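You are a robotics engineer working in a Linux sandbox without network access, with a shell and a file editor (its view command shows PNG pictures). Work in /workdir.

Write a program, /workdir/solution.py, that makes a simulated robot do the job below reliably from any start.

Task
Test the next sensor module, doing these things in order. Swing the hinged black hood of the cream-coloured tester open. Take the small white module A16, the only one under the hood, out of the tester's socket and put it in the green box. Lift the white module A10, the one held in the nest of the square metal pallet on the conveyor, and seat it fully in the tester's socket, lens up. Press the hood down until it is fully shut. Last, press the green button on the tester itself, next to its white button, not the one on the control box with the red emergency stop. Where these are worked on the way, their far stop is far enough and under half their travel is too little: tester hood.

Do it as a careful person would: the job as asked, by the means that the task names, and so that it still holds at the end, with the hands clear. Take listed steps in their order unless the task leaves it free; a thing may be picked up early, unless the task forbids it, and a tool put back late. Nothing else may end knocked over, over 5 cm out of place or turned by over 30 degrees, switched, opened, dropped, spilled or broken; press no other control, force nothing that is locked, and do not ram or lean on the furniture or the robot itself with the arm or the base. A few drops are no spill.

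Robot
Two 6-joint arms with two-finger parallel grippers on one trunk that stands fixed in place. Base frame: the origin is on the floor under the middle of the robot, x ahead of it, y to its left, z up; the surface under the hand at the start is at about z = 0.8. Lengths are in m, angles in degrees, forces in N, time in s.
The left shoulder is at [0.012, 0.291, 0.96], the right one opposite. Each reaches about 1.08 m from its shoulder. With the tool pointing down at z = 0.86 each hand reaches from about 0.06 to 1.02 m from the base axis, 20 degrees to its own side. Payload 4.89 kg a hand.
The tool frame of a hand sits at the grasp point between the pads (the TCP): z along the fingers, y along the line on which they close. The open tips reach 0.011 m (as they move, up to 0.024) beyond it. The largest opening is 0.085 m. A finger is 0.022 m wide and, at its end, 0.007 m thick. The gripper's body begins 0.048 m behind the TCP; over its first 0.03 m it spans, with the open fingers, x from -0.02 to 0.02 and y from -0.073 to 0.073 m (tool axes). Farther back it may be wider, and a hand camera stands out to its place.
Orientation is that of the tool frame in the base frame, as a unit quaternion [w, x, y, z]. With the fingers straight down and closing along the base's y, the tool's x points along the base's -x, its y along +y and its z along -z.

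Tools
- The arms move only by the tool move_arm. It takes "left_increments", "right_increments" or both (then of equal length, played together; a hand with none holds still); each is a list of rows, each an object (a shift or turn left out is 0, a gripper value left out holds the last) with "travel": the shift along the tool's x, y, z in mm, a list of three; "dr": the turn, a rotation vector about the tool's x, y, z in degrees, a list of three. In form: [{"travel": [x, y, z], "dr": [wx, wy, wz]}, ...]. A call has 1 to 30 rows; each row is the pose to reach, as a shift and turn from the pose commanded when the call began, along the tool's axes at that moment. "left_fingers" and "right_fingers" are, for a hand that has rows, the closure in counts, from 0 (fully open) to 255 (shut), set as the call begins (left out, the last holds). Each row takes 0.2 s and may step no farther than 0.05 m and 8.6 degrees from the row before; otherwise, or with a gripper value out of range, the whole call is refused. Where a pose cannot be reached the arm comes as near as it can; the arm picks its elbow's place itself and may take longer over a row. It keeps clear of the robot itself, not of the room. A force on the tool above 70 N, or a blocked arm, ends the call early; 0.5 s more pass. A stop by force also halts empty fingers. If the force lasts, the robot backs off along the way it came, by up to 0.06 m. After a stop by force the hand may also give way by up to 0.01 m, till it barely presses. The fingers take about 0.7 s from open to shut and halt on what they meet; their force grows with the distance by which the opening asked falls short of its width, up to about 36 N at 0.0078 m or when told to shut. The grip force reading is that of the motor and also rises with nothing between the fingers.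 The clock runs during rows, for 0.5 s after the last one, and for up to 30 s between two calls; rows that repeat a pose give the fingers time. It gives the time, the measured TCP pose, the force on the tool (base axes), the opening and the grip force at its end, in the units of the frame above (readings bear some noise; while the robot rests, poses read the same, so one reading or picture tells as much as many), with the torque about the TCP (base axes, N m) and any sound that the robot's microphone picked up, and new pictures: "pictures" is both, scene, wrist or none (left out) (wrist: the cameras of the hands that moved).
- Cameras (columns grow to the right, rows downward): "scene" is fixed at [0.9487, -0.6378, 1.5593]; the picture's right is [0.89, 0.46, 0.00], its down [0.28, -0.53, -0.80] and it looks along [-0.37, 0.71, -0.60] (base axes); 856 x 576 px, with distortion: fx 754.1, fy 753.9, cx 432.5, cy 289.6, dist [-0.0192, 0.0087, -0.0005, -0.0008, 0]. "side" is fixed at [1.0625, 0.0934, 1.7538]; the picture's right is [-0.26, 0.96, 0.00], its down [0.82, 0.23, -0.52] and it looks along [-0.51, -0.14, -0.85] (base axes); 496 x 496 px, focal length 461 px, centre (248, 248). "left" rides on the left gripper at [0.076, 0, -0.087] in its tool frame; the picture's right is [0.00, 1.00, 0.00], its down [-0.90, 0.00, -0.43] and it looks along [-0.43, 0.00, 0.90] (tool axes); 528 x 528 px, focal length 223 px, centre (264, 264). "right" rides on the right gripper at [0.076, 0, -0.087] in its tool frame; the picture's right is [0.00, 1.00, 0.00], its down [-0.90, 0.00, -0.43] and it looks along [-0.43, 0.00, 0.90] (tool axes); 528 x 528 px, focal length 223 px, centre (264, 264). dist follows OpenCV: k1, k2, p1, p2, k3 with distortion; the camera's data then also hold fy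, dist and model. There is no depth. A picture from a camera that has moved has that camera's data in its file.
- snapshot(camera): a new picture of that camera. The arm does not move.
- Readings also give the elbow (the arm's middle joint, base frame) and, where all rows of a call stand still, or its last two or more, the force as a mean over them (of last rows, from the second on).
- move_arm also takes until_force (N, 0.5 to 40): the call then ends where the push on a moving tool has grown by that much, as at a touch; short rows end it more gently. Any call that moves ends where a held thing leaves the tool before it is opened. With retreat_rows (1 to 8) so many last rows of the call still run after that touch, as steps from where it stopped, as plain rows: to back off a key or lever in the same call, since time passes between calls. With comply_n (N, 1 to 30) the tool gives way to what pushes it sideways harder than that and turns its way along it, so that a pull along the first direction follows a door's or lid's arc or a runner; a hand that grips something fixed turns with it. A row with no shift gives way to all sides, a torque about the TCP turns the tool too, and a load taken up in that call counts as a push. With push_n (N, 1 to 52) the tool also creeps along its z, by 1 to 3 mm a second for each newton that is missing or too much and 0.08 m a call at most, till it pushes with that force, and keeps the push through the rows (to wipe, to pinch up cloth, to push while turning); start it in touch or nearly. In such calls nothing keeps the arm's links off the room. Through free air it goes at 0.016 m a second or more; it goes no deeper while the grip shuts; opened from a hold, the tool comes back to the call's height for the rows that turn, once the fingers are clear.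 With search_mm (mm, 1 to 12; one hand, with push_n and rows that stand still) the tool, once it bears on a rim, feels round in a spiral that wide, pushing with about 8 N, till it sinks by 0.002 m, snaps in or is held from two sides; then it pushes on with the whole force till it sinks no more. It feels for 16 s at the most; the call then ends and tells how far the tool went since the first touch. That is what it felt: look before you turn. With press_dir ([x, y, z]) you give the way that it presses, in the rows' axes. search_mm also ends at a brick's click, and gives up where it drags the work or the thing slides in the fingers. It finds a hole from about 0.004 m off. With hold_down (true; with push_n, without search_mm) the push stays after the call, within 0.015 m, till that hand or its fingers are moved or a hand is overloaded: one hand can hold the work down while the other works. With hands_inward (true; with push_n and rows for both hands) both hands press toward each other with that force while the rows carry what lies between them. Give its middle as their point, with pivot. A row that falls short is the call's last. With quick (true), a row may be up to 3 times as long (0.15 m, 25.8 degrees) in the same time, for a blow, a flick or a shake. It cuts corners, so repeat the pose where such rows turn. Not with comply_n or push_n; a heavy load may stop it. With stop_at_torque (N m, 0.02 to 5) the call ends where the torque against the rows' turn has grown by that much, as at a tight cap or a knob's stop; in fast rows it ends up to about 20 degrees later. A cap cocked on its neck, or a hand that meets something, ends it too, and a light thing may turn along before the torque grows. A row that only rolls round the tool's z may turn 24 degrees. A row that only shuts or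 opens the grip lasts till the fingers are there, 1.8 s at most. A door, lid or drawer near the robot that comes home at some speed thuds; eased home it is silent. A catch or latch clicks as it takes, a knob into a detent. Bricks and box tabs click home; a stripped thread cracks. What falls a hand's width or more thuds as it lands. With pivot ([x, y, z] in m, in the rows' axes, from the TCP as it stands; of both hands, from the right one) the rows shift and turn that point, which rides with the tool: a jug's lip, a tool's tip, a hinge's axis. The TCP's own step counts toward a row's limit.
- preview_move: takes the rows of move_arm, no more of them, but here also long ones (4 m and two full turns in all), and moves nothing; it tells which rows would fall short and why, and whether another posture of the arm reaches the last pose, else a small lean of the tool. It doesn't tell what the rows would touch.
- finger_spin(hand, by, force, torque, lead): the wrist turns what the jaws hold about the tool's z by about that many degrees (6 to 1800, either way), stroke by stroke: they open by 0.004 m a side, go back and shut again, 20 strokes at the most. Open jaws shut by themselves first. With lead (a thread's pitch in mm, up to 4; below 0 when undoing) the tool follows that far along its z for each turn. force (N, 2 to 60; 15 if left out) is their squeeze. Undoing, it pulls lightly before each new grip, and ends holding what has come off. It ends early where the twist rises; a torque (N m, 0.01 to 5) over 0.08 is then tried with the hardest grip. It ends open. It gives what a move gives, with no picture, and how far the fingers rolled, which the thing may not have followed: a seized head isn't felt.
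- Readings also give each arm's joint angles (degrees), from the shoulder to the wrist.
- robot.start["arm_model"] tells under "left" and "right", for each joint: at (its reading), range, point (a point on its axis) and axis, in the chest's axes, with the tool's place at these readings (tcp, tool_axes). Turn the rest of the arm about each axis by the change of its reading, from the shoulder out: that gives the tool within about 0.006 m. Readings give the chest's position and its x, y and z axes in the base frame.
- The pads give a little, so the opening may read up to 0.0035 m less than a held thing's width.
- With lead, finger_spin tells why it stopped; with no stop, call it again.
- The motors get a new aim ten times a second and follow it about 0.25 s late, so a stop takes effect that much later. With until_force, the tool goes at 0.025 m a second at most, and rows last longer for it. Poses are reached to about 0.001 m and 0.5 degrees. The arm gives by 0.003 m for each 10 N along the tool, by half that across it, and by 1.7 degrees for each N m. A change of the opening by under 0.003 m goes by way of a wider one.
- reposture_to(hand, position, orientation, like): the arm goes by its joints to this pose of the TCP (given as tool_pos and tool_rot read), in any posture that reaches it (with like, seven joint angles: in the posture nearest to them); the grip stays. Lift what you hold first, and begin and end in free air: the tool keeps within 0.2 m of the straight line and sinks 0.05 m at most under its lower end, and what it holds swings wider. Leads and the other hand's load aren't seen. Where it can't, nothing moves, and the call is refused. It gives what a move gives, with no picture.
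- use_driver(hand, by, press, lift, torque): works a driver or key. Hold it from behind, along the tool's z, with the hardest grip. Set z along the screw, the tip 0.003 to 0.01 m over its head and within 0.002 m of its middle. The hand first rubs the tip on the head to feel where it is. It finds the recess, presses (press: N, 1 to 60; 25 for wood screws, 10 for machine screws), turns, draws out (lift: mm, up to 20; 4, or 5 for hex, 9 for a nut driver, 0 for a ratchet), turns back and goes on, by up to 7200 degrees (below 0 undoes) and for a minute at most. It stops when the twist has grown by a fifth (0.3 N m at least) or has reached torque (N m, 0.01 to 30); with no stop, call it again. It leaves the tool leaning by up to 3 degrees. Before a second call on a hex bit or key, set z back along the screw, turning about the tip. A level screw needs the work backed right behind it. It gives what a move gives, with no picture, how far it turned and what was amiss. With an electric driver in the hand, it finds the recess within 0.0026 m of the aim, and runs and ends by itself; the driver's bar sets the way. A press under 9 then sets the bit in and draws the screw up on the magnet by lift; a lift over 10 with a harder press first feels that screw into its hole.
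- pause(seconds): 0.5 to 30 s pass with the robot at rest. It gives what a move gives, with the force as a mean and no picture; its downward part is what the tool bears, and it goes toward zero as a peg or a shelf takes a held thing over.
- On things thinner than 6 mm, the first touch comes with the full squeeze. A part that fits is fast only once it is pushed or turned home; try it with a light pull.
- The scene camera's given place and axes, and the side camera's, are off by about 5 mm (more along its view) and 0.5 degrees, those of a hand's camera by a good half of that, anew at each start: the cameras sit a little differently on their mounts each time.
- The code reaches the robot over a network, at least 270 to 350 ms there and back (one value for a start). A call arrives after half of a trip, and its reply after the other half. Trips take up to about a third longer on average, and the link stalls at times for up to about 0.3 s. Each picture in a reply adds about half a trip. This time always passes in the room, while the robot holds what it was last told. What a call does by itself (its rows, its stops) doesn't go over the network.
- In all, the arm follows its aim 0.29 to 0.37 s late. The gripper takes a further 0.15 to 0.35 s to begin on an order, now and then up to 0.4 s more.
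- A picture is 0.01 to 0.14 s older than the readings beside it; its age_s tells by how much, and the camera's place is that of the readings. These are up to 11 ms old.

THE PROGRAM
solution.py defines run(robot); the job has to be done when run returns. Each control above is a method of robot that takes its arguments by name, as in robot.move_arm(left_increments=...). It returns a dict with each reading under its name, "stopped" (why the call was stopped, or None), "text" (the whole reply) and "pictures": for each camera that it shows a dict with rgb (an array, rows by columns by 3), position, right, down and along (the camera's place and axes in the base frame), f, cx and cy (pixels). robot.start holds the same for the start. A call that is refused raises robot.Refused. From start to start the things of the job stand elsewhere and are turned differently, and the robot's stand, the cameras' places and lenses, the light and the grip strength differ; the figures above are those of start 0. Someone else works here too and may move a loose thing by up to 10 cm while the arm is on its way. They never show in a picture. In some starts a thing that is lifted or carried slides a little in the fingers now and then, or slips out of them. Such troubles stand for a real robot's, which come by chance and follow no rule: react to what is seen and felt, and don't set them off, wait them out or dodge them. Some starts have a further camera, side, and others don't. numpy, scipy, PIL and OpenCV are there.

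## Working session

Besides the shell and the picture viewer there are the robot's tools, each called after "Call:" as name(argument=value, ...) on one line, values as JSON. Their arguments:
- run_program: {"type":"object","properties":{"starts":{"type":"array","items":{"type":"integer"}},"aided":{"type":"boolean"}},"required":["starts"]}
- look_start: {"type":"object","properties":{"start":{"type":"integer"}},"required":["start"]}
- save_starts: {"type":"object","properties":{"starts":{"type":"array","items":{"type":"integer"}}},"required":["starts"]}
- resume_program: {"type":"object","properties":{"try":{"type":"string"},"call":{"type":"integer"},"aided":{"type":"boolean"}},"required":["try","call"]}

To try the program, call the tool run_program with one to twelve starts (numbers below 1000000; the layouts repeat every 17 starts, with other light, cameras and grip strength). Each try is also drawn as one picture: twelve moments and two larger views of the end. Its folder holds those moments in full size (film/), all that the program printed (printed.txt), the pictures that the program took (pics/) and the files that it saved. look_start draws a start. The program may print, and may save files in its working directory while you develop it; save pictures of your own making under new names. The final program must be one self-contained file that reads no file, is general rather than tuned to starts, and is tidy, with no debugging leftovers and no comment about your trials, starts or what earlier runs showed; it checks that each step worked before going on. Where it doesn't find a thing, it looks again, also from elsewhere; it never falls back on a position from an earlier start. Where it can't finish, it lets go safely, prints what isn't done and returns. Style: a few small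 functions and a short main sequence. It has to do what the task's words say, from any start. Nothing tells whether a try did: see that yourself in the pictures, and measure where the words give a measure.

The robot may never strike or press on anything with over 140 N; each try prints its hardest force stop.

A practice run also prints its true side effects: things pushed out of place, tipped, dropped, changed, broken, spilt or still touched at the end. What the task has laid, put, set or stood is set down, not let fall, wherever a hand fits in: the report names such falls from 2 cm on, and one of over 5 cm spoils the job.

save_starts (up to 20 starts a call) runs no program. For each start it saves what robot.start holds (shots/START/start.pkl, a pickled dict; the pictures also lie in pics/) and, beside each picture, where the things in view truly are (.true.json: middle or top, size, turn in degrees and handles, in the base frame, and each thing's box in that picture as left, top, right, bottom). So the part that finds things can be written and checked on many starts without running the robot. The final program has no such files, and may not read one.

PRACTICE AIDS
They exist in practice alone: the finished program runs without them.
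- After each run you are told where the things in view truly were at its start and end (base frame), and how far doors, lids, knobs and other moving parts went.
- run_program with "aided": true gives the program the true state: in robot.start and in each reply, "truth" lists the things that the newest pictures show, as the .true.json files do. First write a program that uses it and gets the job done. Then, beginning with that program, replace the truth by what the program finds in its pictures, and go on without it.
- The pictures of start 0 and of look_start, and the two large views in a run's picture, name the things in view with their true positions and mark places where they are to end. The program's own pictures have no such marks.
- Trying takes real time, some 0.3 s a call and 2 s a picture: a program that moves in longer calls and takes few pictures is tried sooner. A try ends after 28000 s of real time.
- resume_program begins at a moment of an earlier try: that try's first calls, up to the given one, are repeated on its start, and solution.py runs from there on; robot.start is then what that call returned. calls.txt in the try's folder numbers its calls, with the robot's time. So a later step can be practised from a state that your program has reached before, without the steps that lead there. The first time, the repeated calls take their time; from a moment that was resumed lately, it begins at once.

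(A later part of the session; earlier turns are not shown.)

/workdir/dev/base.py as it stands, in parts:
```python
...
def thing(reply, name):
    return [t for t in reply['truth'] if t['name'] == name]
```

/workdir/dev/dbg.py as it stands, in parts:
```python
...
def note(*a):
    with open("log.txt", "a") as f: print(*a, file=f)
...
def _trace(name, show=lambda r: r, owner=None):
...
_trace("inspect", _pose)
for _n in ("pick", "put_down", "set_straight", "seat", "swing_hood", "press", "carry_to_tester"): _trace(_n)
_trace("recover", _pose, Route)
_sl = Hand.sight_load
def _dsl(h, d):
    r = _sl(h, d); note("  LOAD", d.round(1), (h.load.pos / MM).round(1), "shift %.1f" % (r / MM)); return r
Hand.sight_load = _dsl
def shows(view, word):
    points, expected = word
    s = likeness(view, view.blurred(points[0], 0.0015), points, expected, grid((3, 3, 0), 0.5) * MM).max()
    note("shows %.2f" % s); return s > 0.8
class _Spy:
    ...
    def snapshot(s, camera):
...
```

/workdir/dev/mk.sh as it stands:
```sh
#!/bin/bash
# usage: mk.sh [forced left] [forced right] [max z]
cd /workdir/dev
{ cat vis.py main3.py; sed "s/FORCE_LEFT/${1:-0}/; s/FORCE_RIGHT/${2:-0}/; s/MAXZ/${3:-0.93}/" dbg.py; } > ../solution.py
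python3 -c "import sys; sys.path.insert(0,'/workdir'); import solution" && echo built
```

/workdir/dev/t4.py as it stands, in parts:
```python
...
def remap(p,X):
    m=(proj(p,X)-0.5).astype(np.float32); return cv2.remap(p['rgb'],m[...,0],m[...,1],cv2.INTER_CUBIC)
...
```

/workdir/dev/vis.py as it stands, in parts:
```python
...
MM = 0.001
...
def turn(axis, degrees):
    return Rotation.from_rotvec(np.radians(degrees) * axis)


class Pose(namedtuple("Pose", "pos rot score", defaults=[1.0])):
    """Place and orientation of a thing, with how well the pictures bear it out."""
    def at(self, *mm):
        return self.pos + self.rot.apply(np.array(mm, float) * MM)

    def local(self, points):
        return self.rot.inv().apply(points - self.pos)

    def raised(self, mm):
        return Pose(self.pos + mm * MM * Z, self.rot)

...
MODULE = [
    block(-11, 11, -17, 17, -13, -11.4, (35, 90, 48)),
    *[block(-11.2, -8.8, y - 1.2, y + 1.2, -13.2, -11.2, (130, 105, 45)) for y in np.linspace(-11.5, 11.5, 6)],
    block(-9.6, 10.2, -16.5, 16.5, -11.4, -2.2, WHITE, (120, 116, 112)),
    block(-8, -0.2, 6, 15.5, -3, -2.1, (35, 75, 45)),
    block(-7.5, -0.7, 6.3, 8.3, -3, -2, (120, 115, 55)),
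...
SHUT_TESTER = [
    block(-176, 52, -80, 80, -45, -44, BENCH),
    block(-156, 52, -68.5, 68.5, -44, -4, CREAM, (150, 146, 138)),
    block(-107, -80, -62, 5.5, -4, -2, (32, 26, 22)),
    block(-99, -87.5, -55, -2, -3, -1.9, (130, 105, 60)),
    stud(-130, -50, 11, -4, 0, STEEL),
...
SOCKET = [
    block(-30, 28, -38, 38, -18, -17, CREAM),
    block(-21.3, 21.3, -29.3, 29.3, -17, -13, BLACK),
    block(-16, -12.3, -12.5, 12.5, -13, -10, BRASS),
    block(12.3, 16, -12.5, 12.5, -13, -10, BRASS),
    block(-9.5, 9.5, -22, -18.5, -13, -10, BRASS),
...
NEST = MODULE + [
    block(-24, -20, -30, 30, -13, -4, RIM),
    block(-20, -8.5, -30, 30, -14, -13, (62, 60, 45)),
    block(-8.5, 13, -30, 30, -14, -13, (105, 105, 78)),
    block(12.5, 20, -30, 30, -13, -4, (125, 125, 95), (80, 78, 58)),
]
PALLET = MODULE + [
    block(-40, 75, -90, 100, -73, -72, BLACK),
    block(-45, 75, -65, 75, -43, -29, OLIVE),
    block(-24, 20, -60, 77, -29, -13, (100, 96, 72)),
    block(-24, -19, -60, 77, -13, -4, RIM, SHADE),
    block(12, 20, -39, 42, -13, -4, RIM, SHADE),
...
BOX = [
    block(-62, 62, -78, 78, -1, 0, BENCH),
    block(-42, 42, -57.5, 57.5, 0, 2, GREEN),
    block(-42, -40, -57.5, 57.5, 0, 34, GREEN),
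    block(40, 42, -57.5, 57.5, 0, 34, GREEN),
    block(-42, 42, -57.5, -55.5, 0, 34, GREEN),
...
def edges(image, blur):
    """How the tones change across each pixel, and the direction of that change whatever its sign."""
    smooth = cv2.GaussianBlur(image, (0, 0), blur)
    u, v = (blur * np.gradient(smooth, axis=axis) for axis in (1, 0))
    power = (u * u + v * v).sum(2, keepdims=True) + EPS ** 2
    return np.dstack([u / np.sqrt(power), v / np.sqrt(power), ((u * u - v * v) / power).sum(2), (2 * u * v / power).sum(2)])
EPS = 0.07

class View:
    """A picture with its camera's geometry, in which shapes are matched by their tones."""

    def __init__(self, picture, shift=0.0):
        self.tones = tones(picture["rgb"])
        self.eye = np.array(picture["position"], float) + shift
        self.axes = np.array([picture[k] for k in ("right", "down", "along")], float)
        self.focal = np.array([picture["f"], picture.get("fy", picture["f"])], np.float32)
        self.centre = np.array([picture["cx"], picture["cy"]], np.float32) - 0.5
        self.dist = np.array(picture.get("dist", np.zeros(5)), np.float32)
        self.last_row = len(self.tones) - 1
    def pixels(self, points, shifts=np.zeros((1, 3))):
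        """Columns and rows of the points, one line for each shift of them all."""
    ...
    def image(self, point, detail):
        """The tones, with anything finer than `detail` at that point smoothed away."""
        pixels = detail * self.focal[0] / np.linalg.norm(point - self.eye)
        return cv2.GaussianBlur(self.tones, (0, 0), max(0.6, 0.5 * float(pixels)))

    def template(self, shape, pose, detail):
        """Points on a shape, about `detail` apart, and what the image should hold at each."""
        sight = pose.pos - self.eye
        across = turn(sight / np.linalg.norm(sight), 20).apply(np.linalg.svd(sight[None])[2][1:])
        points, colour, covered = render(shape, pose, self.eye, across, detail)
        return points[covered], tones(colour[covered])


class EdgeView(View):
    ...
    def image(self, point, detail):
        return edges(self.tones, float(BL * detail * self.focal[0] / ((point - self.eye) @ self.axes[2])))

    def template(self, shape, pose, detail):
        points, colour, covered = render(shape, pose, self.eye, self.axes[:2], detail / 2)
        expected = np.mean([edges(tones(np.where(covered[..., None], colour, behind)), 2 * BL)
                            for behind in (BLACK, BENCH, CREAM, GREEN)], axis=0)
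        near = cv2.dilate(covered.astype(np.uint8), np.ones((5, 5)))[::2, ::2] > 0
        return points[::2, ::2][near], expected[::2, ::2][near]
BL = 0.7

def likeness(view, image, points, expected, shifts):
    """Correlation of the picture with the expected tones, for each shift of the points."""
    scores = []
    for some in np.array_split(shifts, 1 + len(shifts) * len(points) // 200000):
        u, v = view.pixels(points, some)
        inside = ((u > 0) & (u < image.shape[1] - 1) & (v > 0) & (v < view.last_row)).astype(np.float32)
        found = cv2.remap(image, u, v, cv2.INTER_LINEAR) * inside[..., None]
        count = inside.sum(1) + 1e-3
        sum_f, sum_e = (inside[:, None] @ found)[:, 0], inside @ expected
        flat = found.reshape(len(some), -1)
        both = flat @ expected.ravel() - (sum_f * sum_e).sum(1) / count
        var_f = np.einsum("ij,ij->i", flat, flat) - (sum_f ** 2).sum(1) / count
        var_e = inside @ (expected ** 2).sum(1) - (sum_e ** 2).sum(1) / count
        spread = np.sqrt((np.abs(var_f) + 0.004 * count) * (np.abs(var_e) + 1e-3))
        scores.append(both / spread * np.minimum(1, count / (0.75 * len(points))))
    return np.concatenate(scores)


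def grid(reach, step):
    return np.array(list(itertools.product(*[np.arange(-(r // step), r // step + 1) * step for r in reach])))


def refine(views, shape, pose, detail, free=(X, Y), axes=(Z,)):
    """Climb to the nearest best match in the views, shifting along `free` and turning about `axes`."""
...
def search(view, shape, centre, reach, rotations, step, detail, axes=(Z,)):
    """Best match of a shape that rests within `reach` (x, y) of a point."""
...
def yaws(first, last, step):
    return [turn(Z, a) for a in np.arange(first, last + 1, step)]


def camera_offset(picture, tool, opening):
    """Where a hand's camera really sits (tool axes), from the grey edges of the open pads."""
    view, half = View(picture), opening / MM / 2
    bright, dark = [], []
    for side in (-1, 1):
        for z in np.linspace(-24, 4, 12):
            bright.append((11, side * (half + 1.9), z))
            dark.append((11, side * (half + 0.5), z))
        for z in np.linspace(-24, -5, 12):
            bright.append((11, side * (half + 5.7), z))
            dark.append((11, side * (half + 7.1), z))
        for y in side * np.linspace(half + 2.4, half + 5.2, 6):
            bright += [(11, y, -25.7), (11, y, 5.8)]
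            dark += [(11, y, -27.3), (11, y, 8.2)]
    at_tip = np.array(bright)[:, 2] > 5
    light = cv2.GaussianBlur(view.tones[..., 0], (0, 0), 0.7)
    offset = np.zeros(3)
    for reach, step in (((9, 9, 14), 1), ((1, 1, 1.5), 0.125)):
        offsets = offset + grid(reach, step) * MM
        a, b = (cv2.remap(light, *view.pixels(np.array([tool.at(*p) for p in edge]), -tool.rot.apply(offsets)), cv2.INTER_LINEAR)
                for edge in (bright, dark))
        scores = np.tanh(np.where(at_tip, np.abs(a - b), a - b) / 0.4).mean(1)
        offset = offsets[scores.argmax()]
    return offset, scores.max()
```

```bash
cd /workdir/dev; python3 - <<'E'
s=open('vis.py').read()
s=s.replace('''EPS = 0.07

class View:''','''

class View:''').replace("+ EPS ** 2","+ 0.07 ** 2")
s=s.replace('''BL = 0.7

def likeness''','''

def likeness''').replace("float(BL * detail","float(0.7 * detail").replace("2 * BL)","1.4)")
s=s.replace("    return offset, scores.max()","    return offset")
open('vis.py','w').write(s)
E
cat > main4.py <<'E'


def find(name, least, views, shape, *where):
    """Search one view after another until the shape matches at least that well."""
    for view in views:
        pose = search(view, shape, *where)
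        if pose.score >= least:
            return pose
    raise Unfinished(f"{name} is not to be seen")


def wording(view, tester):
    """The tester's display as it reads now."""
    points = tester.at(-93.5, -28, -2) + tester.rot.apply(grid((7, 28, 0), 0.5) * MM)
    return points, cv2.remap(view.image(points[0], 0.0015), *view.pixels(points), cv2.INTER_LINEAR)[0]


def shows(view, word):
    points, expected = word
    return likeness(view, view.image(points[0], 0.0015), points, expected, grid((3, 3, 0), 0.5) * MM).max() > 0.8


def changes(before, after, tester):
    """Where on the bench, tester or conveyor two pictures from one spot differ, the strongest changes first."""
    x, y, _ = (grid((370, 450, 0), 5) + (-70, 250, 0)).T
    z = np.select([x > 108, (x > -156) & (x < 52) & (np.abs(y) < 69)], [110, 9], -32)
    places = tester.pos + tester.rot.apply(np.stack([x, y, z], 1) * MM)
    old, new = (cv2.GaussianBlur(view.tones, (0, 0), 1) for view in (before, after))
    new -= np.median(new - old, axis=(0, 1))
    slack = np.ones((5, 5), np.uint8)
    change = np.maximum(np.maximum(new - cv2.dilate(old, slack), cv2.erode(old, slack) - new), 0).sum(2)
    change[int(after.last_row):] = 0
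    strength = cv2.remap(cv2.GaussianBlur(change, (0, 0), 6), *after.pixels(places), cv2.INTER_LINEAR)[0]
    for _ in range(4):
        if strength.max() > 0.05:
            place = places[strength.argmax()]
            strength[np.linalg.norm(places - place, axis=1) < 0.04] = 0
            yield place


def sight_module(view, guess):
    """Best match of a module that lies near a point, whichever way up."""
    tilts = [turn(Y, a) for a in (0, 25, -25, 100, -100)] + [turn(X, a) for a in (90, -90, 136, -136)]
    rotations = [yaw * tilt for tilt in tilts for yaw in yaws(0, 340, 20)]
    return search(view, MODULE, guess, (0.02, 0.02), rotations, 0.0018, 0.001, (X, Y, Z))


def triangulate(views, module):
    """Correct a module seen in the first view, along the line of sight above all, by the other views."""
    shifts = np.linspace(-0.2, 0.2, 61)[:, None] * (module.pos - views[0].eye)
    scores = sum(likeness(view, view.image(module.pos, 0.002), *view.template(MODULE, module, 0.002), shifts)
                 for view in views)
    return refine(views, MODULE, Pose(module.pos + shifts[scores.argmax()], module.rot), 0.0008, (X, Y, Z), (X, Y, Z))


# ---------------------------------------------------------------- moving
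FULL_OPEN = 0.0852


class Unfinished(Exception):
    """A step could not be done; the message says why."""


class Lost(Unfinished):
    """The module is not where it should be."""


def above(point, yaw=0.0, lean=0.0, spin=0.0):
    """Tool pose at a point, fingers down, its body leaning by `lean` towards the heading `yaw`."""
    return Pose(np.array(point, float), turn(Z, yaw) * turn(Y, lean) * turn(Z, spin) * turn(Y, 180))


def over(thing, x, y, z):
    return above(thing.at(x, y, z), thing.yaw)


def apart(a, b):
    """Distance between two points as seen from above."""
    return np.linalg.norm((a - b)[:2])


def wrap(degrees):
    return (degrees + 180) % 360 - 180


class Hand:
    """An arm with its gripper and camera; `load` is the pose of the held module in the tool's frame."""

    def __init__(self, robot, side):
        self.robot, self.side, self.reply, self.load = robot, side, robot.start, None
        self.offset = camera_offset(robot.start["pictures"][side], self.tool, self.opening)
        self.aim = self.tool

    @property
    def tool(self):
        w, x, y, z = self.reply[f"{self.side}_tool_rot"]
        return Pose(np.array(self.reply[f"{self.side}_tool_pos"], float), Rotation.from_quat([x, y, z, w]))

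    @property
    def opening(self):
        return self.reply[f"{self.side}_opening"]

    @property
    def module(self):
        return Pose(self.tool.at(*self.load.pos / MM), self.tool.rot * self.load.rot)

    def play(self, poses, width=None, **options):
        """One call of the arm, a row for each pose; True if it ended at a touch."""
        options[f"{self.side}_increments"] = [
            {"travel": (self.aim.local(p.pos) / MM).tolist(),
             "dr": np.degrees((self.aim.rot.inv() * p.rot).as_rotvec()).tolist()} for p in poses]
        if width is not None:
            options[f"{self.side}_fingers"] = int(round(255 * (1 - width / FULL_OPEN)))
        self.reply = self.robot.move_arm(**options)
        stopped = self.reply["stopped"] or ""
        self.aim = self.tool if stopped else poses[-1]
        if self.load and (self.opening < 0.005 or "left the tool" in stopped):
            raise Lost("the module has slipped from the fingers")
        if stopped and "until_force" not in options:
            raise Unfinished(stopped)
        if np.linalg.norm(self.tool.pos - self.aim.pos) > 0.02:
            raise Unfinished("the arm does not reach its goal")
        return bool(stopped)

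    def move(self, *way, step=0.03, **options):
        """Go through the poses on straight lines; True if that ended at a touch."""
        poses, last = [], self.aim
        for pose in way:
            swing = np.degrees((last.rot.inv() * pose.rot).magnitude())
            count = int(max(1, np.ceil(np.linalg.norm(pose.pos - last.pos) / step), np.ceil(swing / 7)))
            blend = Slerp([0, 1], Rotation.concatenate([last.rot, pose.rot]))
            poses += [Pose(last.pos + (pose.pos - last.pos) * t, blend(t)) for t in np.arange(1, count + 1) / count]
            last = pose
        poses += [last] * 2
        return any(self.play(poses[i:i + 30], **options) for i in range(0, len(poses), 30))

    def touch(self, pose, force=5, step=0.005, **options):
        """Go slowly to a pose; True if the hand met something on the way and stopped there."""
        return self.move(pose, step=step, until_force=force, **options)

    def settle(self, pose, **options):
        """Like touch, and take out what the arm misses the pose by."""
        for _ in range(3):
            if self.touch(pose, **options):
                return True
            if np.linalg.norm(self.tool.pos - pose.pos) < 0.7 * MM:
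                break
            self.aim = Pose(self.tool.pos, self.aim.rot)
        self.aim = Pose(self.tool.pos, self.aim.rot)
        return False

    def rise(self, mm):
        self.move(self.aim.raised(mm), step=0.012)

    def fingers(self, width):
        self.play([self.aim] * 4, width)

    def release(self):
        self.load = None
        self.fingers(min(FULL_OPEN, self.opening + 0.01))
        self.rise(45)

    def look(self, clear_from=22, kind=View):
        """A picture of the hand's camera, without the rows from `clear_from` mm along the fingers back."""
        reply = self.robot.snapshot(camera=self.side)
        view = kind(reply["pictures"][self.side], self.tool.rot.apply(self.offset))
        view.last_row = view.pixels(self.tool.at(11, 0, clear_from)[None])[1].item()
        return view

    def views(self, *poses, clear_from=22):
        for pose in poses:
            self.move(pose)
            yield self.look(clear_from)

    def sight_load(self, direction):
        """Measure the held module's place along one direction."""
        seen = refine([self.look(-20)], MODULE, self.module, 0.0007, (direction,), ())
        self.load = Pose(self.tool.local(seen.pos), self.load.rot)


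class Route:
    """A line of stops (mm from the socket) between which a hand can travel safely."""

    def __init__(self, hand, tester, stops):
        self.hand, self.tester, self.before = hand, tester, {}
        self.low = [over(tester, *stop) for stop in stops]
        self.high = [over(tester, x, y, max(z + 40, 155)) for x, y, z in stops]

    def nearest(self, point):
        return int(np.argmin([apart(stop.pos, point) for stop in self.low]))

    def go(self, goal):
        """Go to a stop: low if the hand is loaded, else high and with open fingers."""
        here, stops = self.hand.aim, self.low if self.hand.load else self.high
        start = self.nearest(here.pos)
        way = stops[start:goal + 1] or stops[goal:start + 1][::-1]
        lift = min(100, max(0, way[0].pos[2] - here.pos[2]) / MM)
        self.hand.move(here.raised(lift), *way, width=None if self.hand.load else FULL_OPEN)

    def survey(self, *stops):
        """Keep a picture from these stops, against which a dropped module will stand out."""
        for stop in stops:
            self.go(stop)
            self.before[stop] = self.hand.look(-20)

    def can_reach(self, point):
        """The post beside the conveyor is in the way of the left forearm."""
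        x, y, _ = self.tester.local(point) / MM
        return self.hand.side == "right" or not (-205 < x < 130 and 70 < y < 460)

    def sightings(self, last_place):
        """Where a lost module may be: where things have changed since the survey, or still at its last place."""
        here = self.hand.aim.pos
        if apart(here, last_place) < 0.06:
            yield last_place
        for stop in sorted(self.before, key=lambda stop: apart(self.low[stop].pos, here)):
            self.go(stop)
            view = self.hand.look(-20, EdgeView)
            seen = [sight_module(view, place) for place in changes(self.before[stop], view, self.tester)]
            yield from (module.pos for module in sorted(seen, key=lambda pose: -pose.score) if module.score > 0.48)
        yield last_place

    def recover(self, last_place):
        """Find the module that the hand has lost."""
        if self.hand.load and self.hand.opening > 0.005:
            with contextlib.suppress(Lost):
                last_place = put_down(self.hand)
        self.hand.load = None
        for place in filter(self.can_reach, self.sightings(last_place)):
            self.go(self.nearest(place))
            with contextlib.suppress(Lost):
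                return inspect(self.hand, place)
        raise Unfinished("the module is lost, or lies where the arm cannot get at it")


# ---------------------------------------------------------------- handling a module
MODULE_SIZE = np.array([20.5, 34, 26.5]) * MM
GREEN_BUTTON, WHITE_BUTTON = (-130, -50, 3), (-130, -17, 3)


def inspect(hand, guess):
    """The exact pose of the module near a point, from two close pictures."""
    views = []
    for back in (0, 0.045):
        hand.touch(above(guess + (-back, 0, 0.07)), 8, 0.01, width=FULL_OPEN)
        views.append(hand.look(-20, EdgeView))
    module = max((triangulate(pair, sight_module(pair[0], guess)) for pair in (views, views[::-1])),
                 key=lambda pose: pose.score)
    if module.score < 0.45:
        raise Lost("the module is not to be seen")
    return module


def heading(module):
    """Yaw of the hand that takes a module squarely; a fallen one then has its lens towards the camera."""
    x, y, _ = module.rot.apply(Z)
    return module.yaw if module.tilt < 45 else np.degrees(np.arctan2(-y, -x))


def grips(module, tester, back):
    """Tool poses and widths to take a module `back` mm behind its middle, with no finger on a button; square ones first."""
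    up = module.rot.inv().apply(Z)
    height = max(np.abs(up) @ (solid.high - solid.low) / 2 - up @ (solid.high + solid.low) / 2 for solid in MODULE) / MM
    for angle in (0, 180, 90, -90):
        yaw, lean = wrap(heading(module) + angle), -20 if module.tilt > 100 and angle == 0 else 0
        middle = above(module.at(-back, 0, 0), yaw, lean)
        tips = (height - 4 + 11 * np.sin(np.radians(lean))) / np.cos(np.radians(lean))
        width = MODULE_SIZE[np.abs(module.rot.inv().apply(middle.rot.apply(Y))).argmax()]
        fingers = [middle.at(x, side * (width / MM / 2 + 9), tips) for x in (-8, 0, 8) for side in (-1, 1)]
        room = min(apart(finger, tester.at(*button)) for finger in fingers for button in (GREEN_BUTTON, WHITE_BUTTON))
        if abs(yaw) < 100 and room > 0.012:
            yield Pose(middle.at(0, 0, tips - 23), middle.rot), width


def close_on(hand, grip, width):
    """Straddle a thing and close on it, a little higher where the fingers meet something else; True if it is held."""
    if hand.settle(grip.raised(30), width=width + 0.012):
        return False
    if hand.settle(grip):
        hand.rise(1.5)
    while hand.tool.pos[2] < grip.pos[2] + 3.5 * MM:
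        hand.fingers(0)
        if hand.opening < width + 1.3 * MM:
            return hand.opening > width - 1.5 * MM
        hand.fingers(width + 0.012)
        hand.rise(1.5)
    return False


def pick(hand, tester, module, back=0):
    for grip, width in grips(module, tester, back):
        hand.touch(grip.raised(60), 8, 0.01)
        if close_on(hand, grip, width):
            hand.load = Pose(hand.tool.local(module.pos) * (1, 0, 1), hand.tool.rot.inv() * module.rot)
            hand.sight_load(grip.rot.apply(X))
            return hand.rise(12)
        missed = hand.opening < width
        hand.fingers(width + 0.012)
        hand.rise(45)
        if missed:
            break
    raise Lost("the fingers do not get hold of the module")


def put_down(hand):
    """Lower the load until it rests, and let go; gives where it lies."""
    hand.touch(Pose(np.array([*hand.aim.pos[:2], BENCH_HEIGHT + 0.01]), hand.aim.rot), 4, 0.004)
    place = hand.module.pos
    hand.release()
    return place


def is_askew(hand):
    return abs(wrap(heading(hand.module) - hand.tool.yaw)) > 45


def has_slid(hand):
    hand.sight_load(Z)
    return hand.load.pos[2] > 16.5 * MM or abs(hand.opening - MODULE_SIZE[1]) > 2 * MM


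def set_straight(route):
    """Lay a module that is held the wrong way on the open bench, nearer to lens up and the right way round."""
    hand, spot = route.hand, route.low[BENCH_STOP].pos
    route.go(BENCH_STOP)
    if is_askew(hand):
        hand.move(above(spot, -wrap(heading(hand.module) - hand.tool.yaw) / 2))
    else:
        x, _, z = hand.load.rot.apply(Z)
        hand.move(above(spot, 0, np.clip(np.degrees(np.arctan2(x, -z)), -30, 60)))
    place = put_down(hand)
    hand.move(above(spot + 0.03 * Z))
    return place


def carry_to_tester(route, box):
    """Bring the load in front of the socket; False if it has slid and is over a clear spot on the way."""
    for stop in REST_STOPS:
        if stop >= route.nearest(route.hand.aim.pos) and apart(route.low[stop].pos, box.pos) > 0.11:
            route.go(stop)
            if has_slid(route.hand):
                return False
    return True


def seat(hand, socket, loaded):
    """Lower the module until it is in the socket, trying a little aside where it lands on a guide."""
    hand.move(over(socket, 0, 0, 37))
    for x, y in ((0, 0), (2, 0), (-2, 0), (0, 2), (0, -2)):
        square = over(socket, x, y, 0)
        goal = Pose(square.pos - square.rot.apply(hand.load.pos), square.rot)
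        hand.rise(8 if x or y else 0)
        hand.settle(goal.raised(10))
        hand.touch(goal.raised(-6), 6, 0.002)
        hand.sight_load(Z)
        if hand.module.pos[2] < socket.pos[2] + 1.8 * MM and shows(hand.look(), loaded):
            break
    hand.release()


def is_seated(module, socket):
    return np.all(np.abs(socket.local(module.pos)) < (0.0025, 0.0025, 0.003)) and module.tilt < 6


def is_inside(module, box):
    return np.all(np.abs(box.local(module.pos)) < (0.035, 0.05, 0.03))


# ---------------------------------------------------------------- working the tester
def handle(tester, angle, back=17):
    """Tool pose that holds the hood's handle with the hood open by that angle."""
    bar = tester.at(*(np.array([39, 0, 0]) + turn(Y, angle).apply([-98, 0, 28])))
    tool = above(bar, tester.yaw, -15, 90)
    return Pose(tool.at(0, 0, -back), tool.rot)


def swing_hood(hand, tester, first, last):
    """Lead the hood by its handle from one angle to another; True if the handle was held all the way."""
    hand.move(over(tester, -20, 0, 150), handle(tester, first, 55), width=0.019)
    hand.touch(handle(tester, first), 8)
    hand.fingers(0)
    if 0.005 < hand.opening < 0.011:
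        hand.move(*[handle(tester, a) for a in first + (last - first) * np.sin(np.linspace(0, np.pi / 2, 26)[1:])])
    held = 0.005 < hand.opening < 0.011
    hand.fingers(0.018)
    hand.move(Pose(hand.aim.at(0, 0, -43), hand.aim.rot))
    hand.move(over(tester, -20, 0, 150))
    return held


def press(hand, tester, spot, force):
    """Press with shut fingers on a spot of the tester; gives a picture from above it."""
    x, y, top = spot
    hand.move(over(tester, x, y, 100), over(tester, x, y, top + 45), width=0)
    hand.settle(over(tester, x, y, top + 35))
    hand.touch(over(tester, x, y, top + 15), force, 0.002)
    hand.move(over(tester, x, y, 100), over(tester, -60, 0, 120))
    return hand.look()


# ---------------------------------------------------------------- the job
BENCH_HEIGHT = 0.8
UNLOAD_STOPS = [(-220, 30, 45), (-160, 0, 50), (0, 0, 50)]
LOAD_STOPS = [(170, 470, 175), (50, 520, 170), (0, 520, 70), (-150, 520, 45), (-310, 520, 35), (-310, 300, 35),
              (-245, 130, 35), (-220, 15, 50), (-52, 0, 50)]
BENCH_STOP, REST_STOPS = 4, (4, 5, 8)
ROUNDS = 15


def find_tester(robot, left, right):
    pictures = robot.start["pictures"]
    views = (View(pictures[name]) for name in ("scene", "side", "right") if name in pictures)
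    rough = find("the tester", 0.5, views, SHUT_TESTER, np.array([0.62, -0.05, BENCH_HEIGHT + 0.044]), (0.24, 0.4),
                 yaws(-24, 24, 12), 0.008, 0.003)
    _, y, z = rough.local(left.tool.pos) / MM
    left.move(over(rough, -310, y, z), over(rough, -310, 520, 240))
    views = right.views(over(rough, -50, 0, 140), over(rough, 0, -40, 170), over(rough, -30, -80, 200))
    return find("the tester", 0.65, views, SHUT_TESTER, rough.pos, (0.04, 0.04), [rough.rot], 0.004, 0.0015)


def find_socket(hand, tester, shape):
    views = hand.views(over(tester, 0, 0, 70), over(tester, -10, 0, 100), over(tester, 0, -15, 80), clear_from=0)
    socket = find("the socket", 0.65, views, shape, tester.at(0, 0, 13), (0.012, 0.012), [tester.rot], 0.002, 0.0007)
    return Pose(socket.pos, tester.rot)


def find_box(hand, spot, reach):
    spots = [spot + offset for offset in ((0, 0, 0), (0.05, 0, 0.07), (0.05, -0.08, 0.1), (-0.02, 0.05, 0.12))]
    return find("the green box", 0.55, hand.views(*map(above, spots)), BOX, np.array([*spot[:2], BENCH_HEIGHT]),
                (reach, reach), yaws(-90, 60, 30), 0.008, 0.002)


def find_next_module(robot, hand, tester):
    pictures = robot.start["pictures"]
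    views = itertools.chain((View(pictures[name]) for name in ("scene", "side") if name in pictures),
                            hand.views(over(tester, 220, 440, 215)))
    rough = find("the pallet", 0.5, views, PALLET, tester.at(260, 420, 118), (0.13, 0.2), [tester.rot], 0.005, 0.002)
    views = hand.views(over(rough, 0, 0, 72), over(rough, 10, 15, 80), over(rough, -10, -15, 62), clear_from=0)
    module = find("the module in the nest", 0.45, views, NEST, rough.pos, (0.03, 0.03), [tester.rot], 0.002, 0.0006)
    return Pose(module.pos, tester.rot)


def open_hood(hand, tester):
    """Open the hood; gives the module under it."""
    if not any(swing_hood(hand, tester, 0, 103) for _ in range(3)):
        raise Unfinished("the fingers do not keep hold of the hood's handle")
    return find_socket(hand, tester, SOCKET + MODULE)


def lower_into_box(hand, box):
    """Set the load down in the box, wherever that is by now; gives the box and the module's place."""
    for _ in range(4):
        box = find_box(hand, box.pos + 0.08 * Z, 0.14)
        if apart(hand.aim.pos, box.pos) < 0.008:
            break
    hand.move(above(box.pos + 0.08 * Z))
    return box, put_down(hand)


def unload(hand, tester, module):
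    """Move the module from the socket to the green box; gives the box."""
    route = Route(hand, tester, UNLOAD_STOPS)
    route.survey(2, 0)
    box = find_box(hand, hand.aim.pos, 0.3)
    for _ in range(ROUNDS):
        try:
            hand.move(above(module.pos + 0.12 * Z))
            pick(hand, tester, module)
            route.go(0)
            box, place = lower_into_box(hand, box)
            module = inspect(hand, place)
        except Lost:
            module = route.recover(module.pos)
        hand.rise(40)
        box = find_box(hand, box.pos + (0.03, 0, 0.13), 0.14)
        if is_inside(module, box):
            hand.move(over(tester, -200, 0, 155), over(tester, -120, -280, 200))
            return box
    raise Unfinished("the module does not stay in the fingers")


def load(robot, hand, tester, box, loaded):
    """Move the module from the pallet's nest into the socket."""
    route = Route(hand, tester, LOAD_STOPS)
    route.survey(8)
    socket = find_socket(hand, tester, SOCKET)
    route.survey(6, 5, 4, 2, 0)
    nest = module = find_next_module(robot, hand, tester)
    for _ in range(ROUNDS):
        try:
            pick(hand, tester, module, 3 if apart(module.pos, nest.pos) < 0.005 else 0)
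            if module.tilt > 10 or is_askew(hand):
                module = inspect(hand, set_straight(route))
            elif not carry_to_tester(route, box):
                module = inspect(hand, put_down(hand))
            else:
                seat(hand, socket, loaded)
                module = inspect(hand, socket.pos)
        except Lost:
            module = route.recover(module.pos)
        if is_seated(module, socket) and shows(hand.look(-20), loaded):
            return route.go(5)
    raise Unfinished("the module does not come to sit in the socket")


def shut_hood(hand, tester, ready):
    for force in (15, 20, 25):
        swing_hood(hand, tester, 104, -1)
        if shows(press(hand, tester, (-22, 0, 39), force), ready):
            return
    raise Unfinished("the tester does not report the hood shut")


def start_test(hand, tester, ready):
    if all(shows(press(hand, tester, GREEN_BUTTON, force), ready) for force in (12, 18, 24)):
        raise Unfinished("the tester does not react to its green button")


def let_go(hand):
    with contextlib.suppress(Unfinished, hand.robot.Refused):
        if hand.load:
            put_down(hand)
        else:
            hand.release()


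def run(robot):
    left, right = Hand(robot, "left"), Hand(robot, "right")
    to_do = ["open the hood", "put A16 in the green box", "seat A10", "shut the hood", "press the green button"]
    try:
        tester = find_tester(robot, left, right)
        ready = wording(right.look(), tester)
        tested = open_hood(right, tester)
        loaded = wording(right.look(), tester)
        to_do.pop(0)
        box = unload(right, tester, tested)
        to_do.pop(0)
        load(robot, left, tester, box, loaded)
        to_do.pop(0)
        shut_hood(right, tester, ready)
        to_do.pop(0)
        start_test(right, tester, ready)
        print("The job is done.")
    except (Unfinished, robot.Refused) as reason:
        let_go(max(left, right, key=lambda hand: hand.reply["clock"]))
        print(f"Stopped: {reason}. Not done: {', '.join(to_do)}.")
E
ls /workdir/shots | sort -n | tr '\n' ' '; grep -h -A0 "FIT\|LOOK" ../runs/008_start9/log.txt | cut -c1-170 | head -40
```

```text
0 1 2 3 4 5 6 7 8 9 10 11 12 13 14 15 16   FIT ['SHUT_TESTER'] [ 0.6197 -0.0503  0.844 ] yaw 0.3 score 0.75
--
  LOOK 0 [] [([0.345, 0.027, 0.817], -68.0)]
  FIT ['SHUT_TESTER'] [ 0.6221 -0.0554  0.844 ] yaw 0.0 score 0.88
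--
  LOOK 1 [([-0.5, 0.7, 55.0], [0.622, -0.055, 0.858], -90.0, 0)] [([0.345, 0.027, 0.817], -68.0)]
--
  FIT [] [ 0.6223 -0.055   0.844 ] yaw 0.2 score 0.86
--
  LOOK 2 [([1.2, 1.0, 26.6], [0.622, -0.055, 0.858], -90.0, 0)] [([0.345, 0.027, 0.817], -68.0)]
--
  LOOK 3 [([-0.4, 0.0, 13.4], [0.622, -0.055, 0.858], -90.0, 1)] [([0.345, 0.027, 0.817], -68.0)]
  LOOK 4 scene [([0.622, -0.055, 0.858], -90.0, 1), ([0.839, 0.318, 0.963], -90.0, 0)] [([0.345, 0.027, 0.817], -68.0)]
  FIT ['BOX'] [0.3435 0.0312 0.8   ] yaw -67.9 score 0.75
--
  LOOK 5 [([-0.5, 0.2, 13.1], [0.375, 0.033, 0.876], -90.0, 1)] [([0.345, 0.027, 0.817], -68.0)]
  LOOK 6 [([-0.5, 0.2, 13.1], [0.375, 0.033, 0.876], -90.0, 1)] [([0.345, 0.027, 0.817], -68.0)]
  FIT ['BOX'] [0.3455 0.0265 0.8   ] yaw -68.1 score 0.85
--
  LOOK 7 [([-0.2, -0.3, 12.9], [0.346, 0.027, 0.867], -90.0, 1)] [([0.345, 0.027, 0.817], -68.0)]
  LOOK 8 [([-0.2, -0.3, 12.9], [0.346, 0.027, 0.867], -90.0, 1)] [([0.345, 0.027, 0.817], -68.0)]
  FIT ['BOX'] [0.3473 0.028  0.8   ] yaw -67.2 score 0.86
--
  LOOK 9 [([-0.4, -0.3, 13.1], [0.348, 0.028, 0.818], -90.0, 1)] [([0.345, 0.027, 0.817], -68.0)]
--
  LOOK 10 [([-1.2, 0.6, 81.6], [0.348, 0.028, 0.818], -90.0, 0)] [([0.345, 0.027, 0.817], -68.0)]
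--
  FIT ['PALLET'] [0.8378 0.3189 0.949 ] yaw 0.5 score 0.72
--
  LOOK 11 [([-1.8, 2.1, 72.5], [0.839, 0.318, 0.963], -90.0, 0)] [([0.345, 0.027, 0.817], -68.0)]
  FIT ['NEST'] [0.8401 0.318  0.949 ] yaw 0.2 score 0.59
--
  LOOK 12 [([-1.5, -0.3, 24.9], [0.839, 0.318, 0.963], -90.0, 0)] [([0.345, 0.027, 0.817], -68.0)]
--
  LOOK 13 [([-2.3, 0.4, 12.6], [0.839, 0.319, 0.963], -90.0, 0)] [([0.345, 0.027, 0.817], -68.0)]
--
  LOOK 14 [([-2.1, 0.1, 12.7], [0.345, 0.467, 0.872], -90.0, 0)] [([0.345, 0.027, 0.817], -68.0)]
--
  LOOK 15 [([-9.7, 1.5, 67.0], [0.348, 0.028, 0.818], -90.0, 0), ([-2.6, 0.4, 13.0], [0.341, 0.027, 0.872], -90.0, 0)] [([0.345, 0.027, 0.817], -68.0)]
--
```

```bash
cd /workdir/dev; grep -h -o " w 0.0[0-3][0-9]*" ../runs/010_*/log.txt | sort | uniq -c | sort -k3 | awk '{printf "%s:%s ",$3,$1}'; echo
python3 - <<'E'
s=open('main4.py').read()
s=s.replace('''        lift = min(100, max(0, way[0].pos[2] - here.pos[2]) / MM)
''','''        lift = max(0, way[0].pos[2] - here.pos[2]) / MM
''')
s=s.replace('''    hand.move(over(socket, 0, 0, 37))
    for x, y in''','''    for x, y in''').replace('''        hand.rise(8 if x or y else 0)
        hand.settle(goal.raised(10))
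''','''        hand.move(goal.raised(12), step=0.015)
        hand.settle(goal.raised(10))
''')
a=s.index("def shut_hood"); b=s.index("def start_test")
s=s[:a]+'''def shut_hood(hand, tester, ready):
    if not any(swing_hood(hand, tester, 104, -1) or shows(hand.look(), ready) for _ in range(3)):
        raise Unfinished("the fingers do not keep hold of the hood's handle")
    if not any(shows(press(hand, tester, HOOD_FRONT, force), ready) for force in (15, 25)):
        raise Unfinished("the tester does not report the hood shut")


'''+s[b:]
s=s.replace("GREEN_BUTTON, WHITE_BUTTON = (-130, -50, 3), (-130, -17, 3)","GREEN_BUTTON, WHITE_BUTTON, HOOD_FRONT = (-130, -50, 3), (-130, -17, 3), (-22, 0, 39)")
s=s.replace("np.array([20.5, 34, 26.5])","np.array([21, 34, 26.5])").replace("width + 1.3 * MM","width + 1.6 * MM").replace("width - 1.5 * MM","width - 1.8 * MM")
open('main4.py','w').write(s)
d=open('dbg.py').read()
d=d.replace("view.blurred","view.image")
d=d.replace('''    r = _sl(h, d); note("  LOAD", d.round(1), (h.load.pos / MM).round(1), "shift %.1f" % (r / MM)); return r''','''    _sl(h, d); note("  LOAD", d.round(1), (h.load.pos / MM).round(1))''')
d=d.replace('''for _n in ("pick", "put_down", "set_straight", "seat", "swing_hood", "press", "carry_to_tester"): _trace(_n)''','''for _n in ("pick", "put_down", "set_straight", "seat", "swing_hood", "carry_to_tester", "close_on"): _trace(_n)
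_trace("press", lambda r: "")''')
open('dbg.py','w').write(d)
E
sed -i 's/main3.py/main4.py/' mk.sh; ./mk.sh 0 0
cat > t17.py <<'E'
import sys,re,ast; sys.path.insert(0,'/workdir')
from lk import *
import solution as so
so.note=lambda *a:None
from multiprocessing import Pool
cv2.setNumThreads(1)
def f(a):
    run,n,shape,c=a
    v,tool,e=look(run,n); v.last_row=v.pixels(tool.at(11,0,0)[None])[1].item()
    sh={'S':SOCKET+MODULE,'N':NEST}[shape]; g=np.array([c[0]+.003,c[1]-.002,0.857 if shape=='S' else 0.962])
    p=search(v,sh,g,(0.012,0.012),[I],0.002,0.0007 if shape=='S' else 0.0006)
    v,tool,e=look(run,n,kind=EdgeView); v.last_row=v.pixels(tool.at(11,0,-20)[None])[1].item()
    q=so.sight_module(v,g) if e['w']>0.08 else p
    return run,shape,((p.pos-c)/MM).round(1),round(p.score,2),((q.pos-c)/MM).round(1),round(q.score,2),round(q.tilt),round(q.yaw)
J=[]
for d in sorted(glob.glob('/workdir/runs/008_*')):
    L=open(d+'/log.txt').read().split('\n'); last=None
    for l in L:
        m=re.match(r'\s+LOOK (\d+) (\[.*?\]) (\[(\(.*\))?\])$',l)
        if m: last=(int(m.group(1)),ast.literal_eval(m.group(2)))
        if l.startswith("  FIT []") or l.startswith("  FIT ['NEST']"):
            if last[1]: J.append((d.split('/')[-1],last[0],'S' if '[]' in l else 'N',np.array(last[1][0][1])))
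for r in Pool(2).imap(f,J): print(*r)
E
python3 t17.py
```

```text
0.0001:1 0.0002:1 0.0078:2 0.008:6 0.0081:6 0.0083:2 0.0179:4 0.018:4 0.0183:12 0.0184:4 0.0185:4 0.0186:4 0.0187:4 0.0188:2 0.0189:6 0.019:2 0.0192:4 0.0194:2 0.0266:4 0.0338:4 0.0339:20 0.034:31 0.0341:24 0.0342:24 0.0344:4 0.0345:1 0.0368:1 0.0384:1 0.0388:1 
built
008_start1 S [ 0.8 -0.2 -1. ] 0.86 [ 0.8 -0.2 -1. ] 0.86 0 0
008_start10 S [ 0.1  0.  -1. ] 0.85 [ 0.1  0.  -1. ] 0.85 0 0
008_start10 N [ 1.1  0.1 -1. ] 0.57 [ 1.1  0.1 -1. ] 0.57 0 0
008_start11 S [ 0.3  0.3 -1. ] 0.87 [ 0.3  0.3 -1. ] 0.87 0 0
008_start11 N [ 0.9  0.1 -1. ] 0.59 [ 0.9  0.1 -1. ] 0.59 0 1
008_start12 S [ 0.4 -0.2 -1. ] 0.85 [ 0.4 -0.2 -1. ] 0.85 0 0
008_start12 N [ 0.9  0.2 -1. ] 0.6 [ 0.9  0.2 -1. ] 0.6 0 0
008_start13 S [ 0.4 -0.  -1. ] 0.86 [ 0.4 -0.  -1. ] 0.86 0 0
008_start13 N [ 2.  -0.9 -1. ] 0.54 [ 2.  -0.9 -1. ] 0.54 0 0
008_start14 S [ 0.2 -0.4 -1. ] 0.86 [ 0.2 -0.4 -1. ] 0.86 0 0
008_start14 N [ 0.7 -0.5 -1. ] 0.59 [ 0.7 -0.5 -1. ] 0.59 0 1
008_start15 S [ 0.6 -0.1 -1. ] 0.87 [ 0.6 -0.1 -1. ] 0.87 0 0
008_start15 N [ 0.9 -0.5 -1. ] 0.57 [ 0.9 -0.5 -1. ] 0.57 0 0
008_start16 S [ 0.9 -0.5 -1. ] 0.86 [ 0.9 -0.5 -1. ] 0.86 0 0
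008_start16 N [ 0.8 -0.3 -1. ] 0.61 [ 0.8 -0.3 -1. ] 0.61 0 0
008_start3 S [ 0.5 -0.5 -1. ] 0.86 [ 0.5 -0.5 -1. ] 0.86 0 0
008_start3 N [ 1.1 -0.3 -1. ] 0.62 [ 1.1 -0.3 -1. ] 0.62 0 0
008_start7 S [ 0.8  0.  -1. ] 0.86 [ 0.8  0.  -1. ] 0.86 0 0
008_start7 N [ 0.5  0.5 -1. ] 0.64 [ 0.5  0.5 -1. ] 0.64 0 0
008_start8 S [ 0.4 -0.  -1. ] 0.86 [ 0.4 -0.  -1. ] 0.86 0 0
008_start8 N [ 0.9  0.3 -1. ] 0.62 [ 0.9  0.3 -1. ] 0.62 0 1
008_start9 S [ 0.4  0.  -1. ] 0.85 [ 0.4  0.  -1. ] 0.85 0 0
008_start9 N [ 1.  0. -1.] 0.57 [ 1.  0. -1.] 0.57 0 0
```

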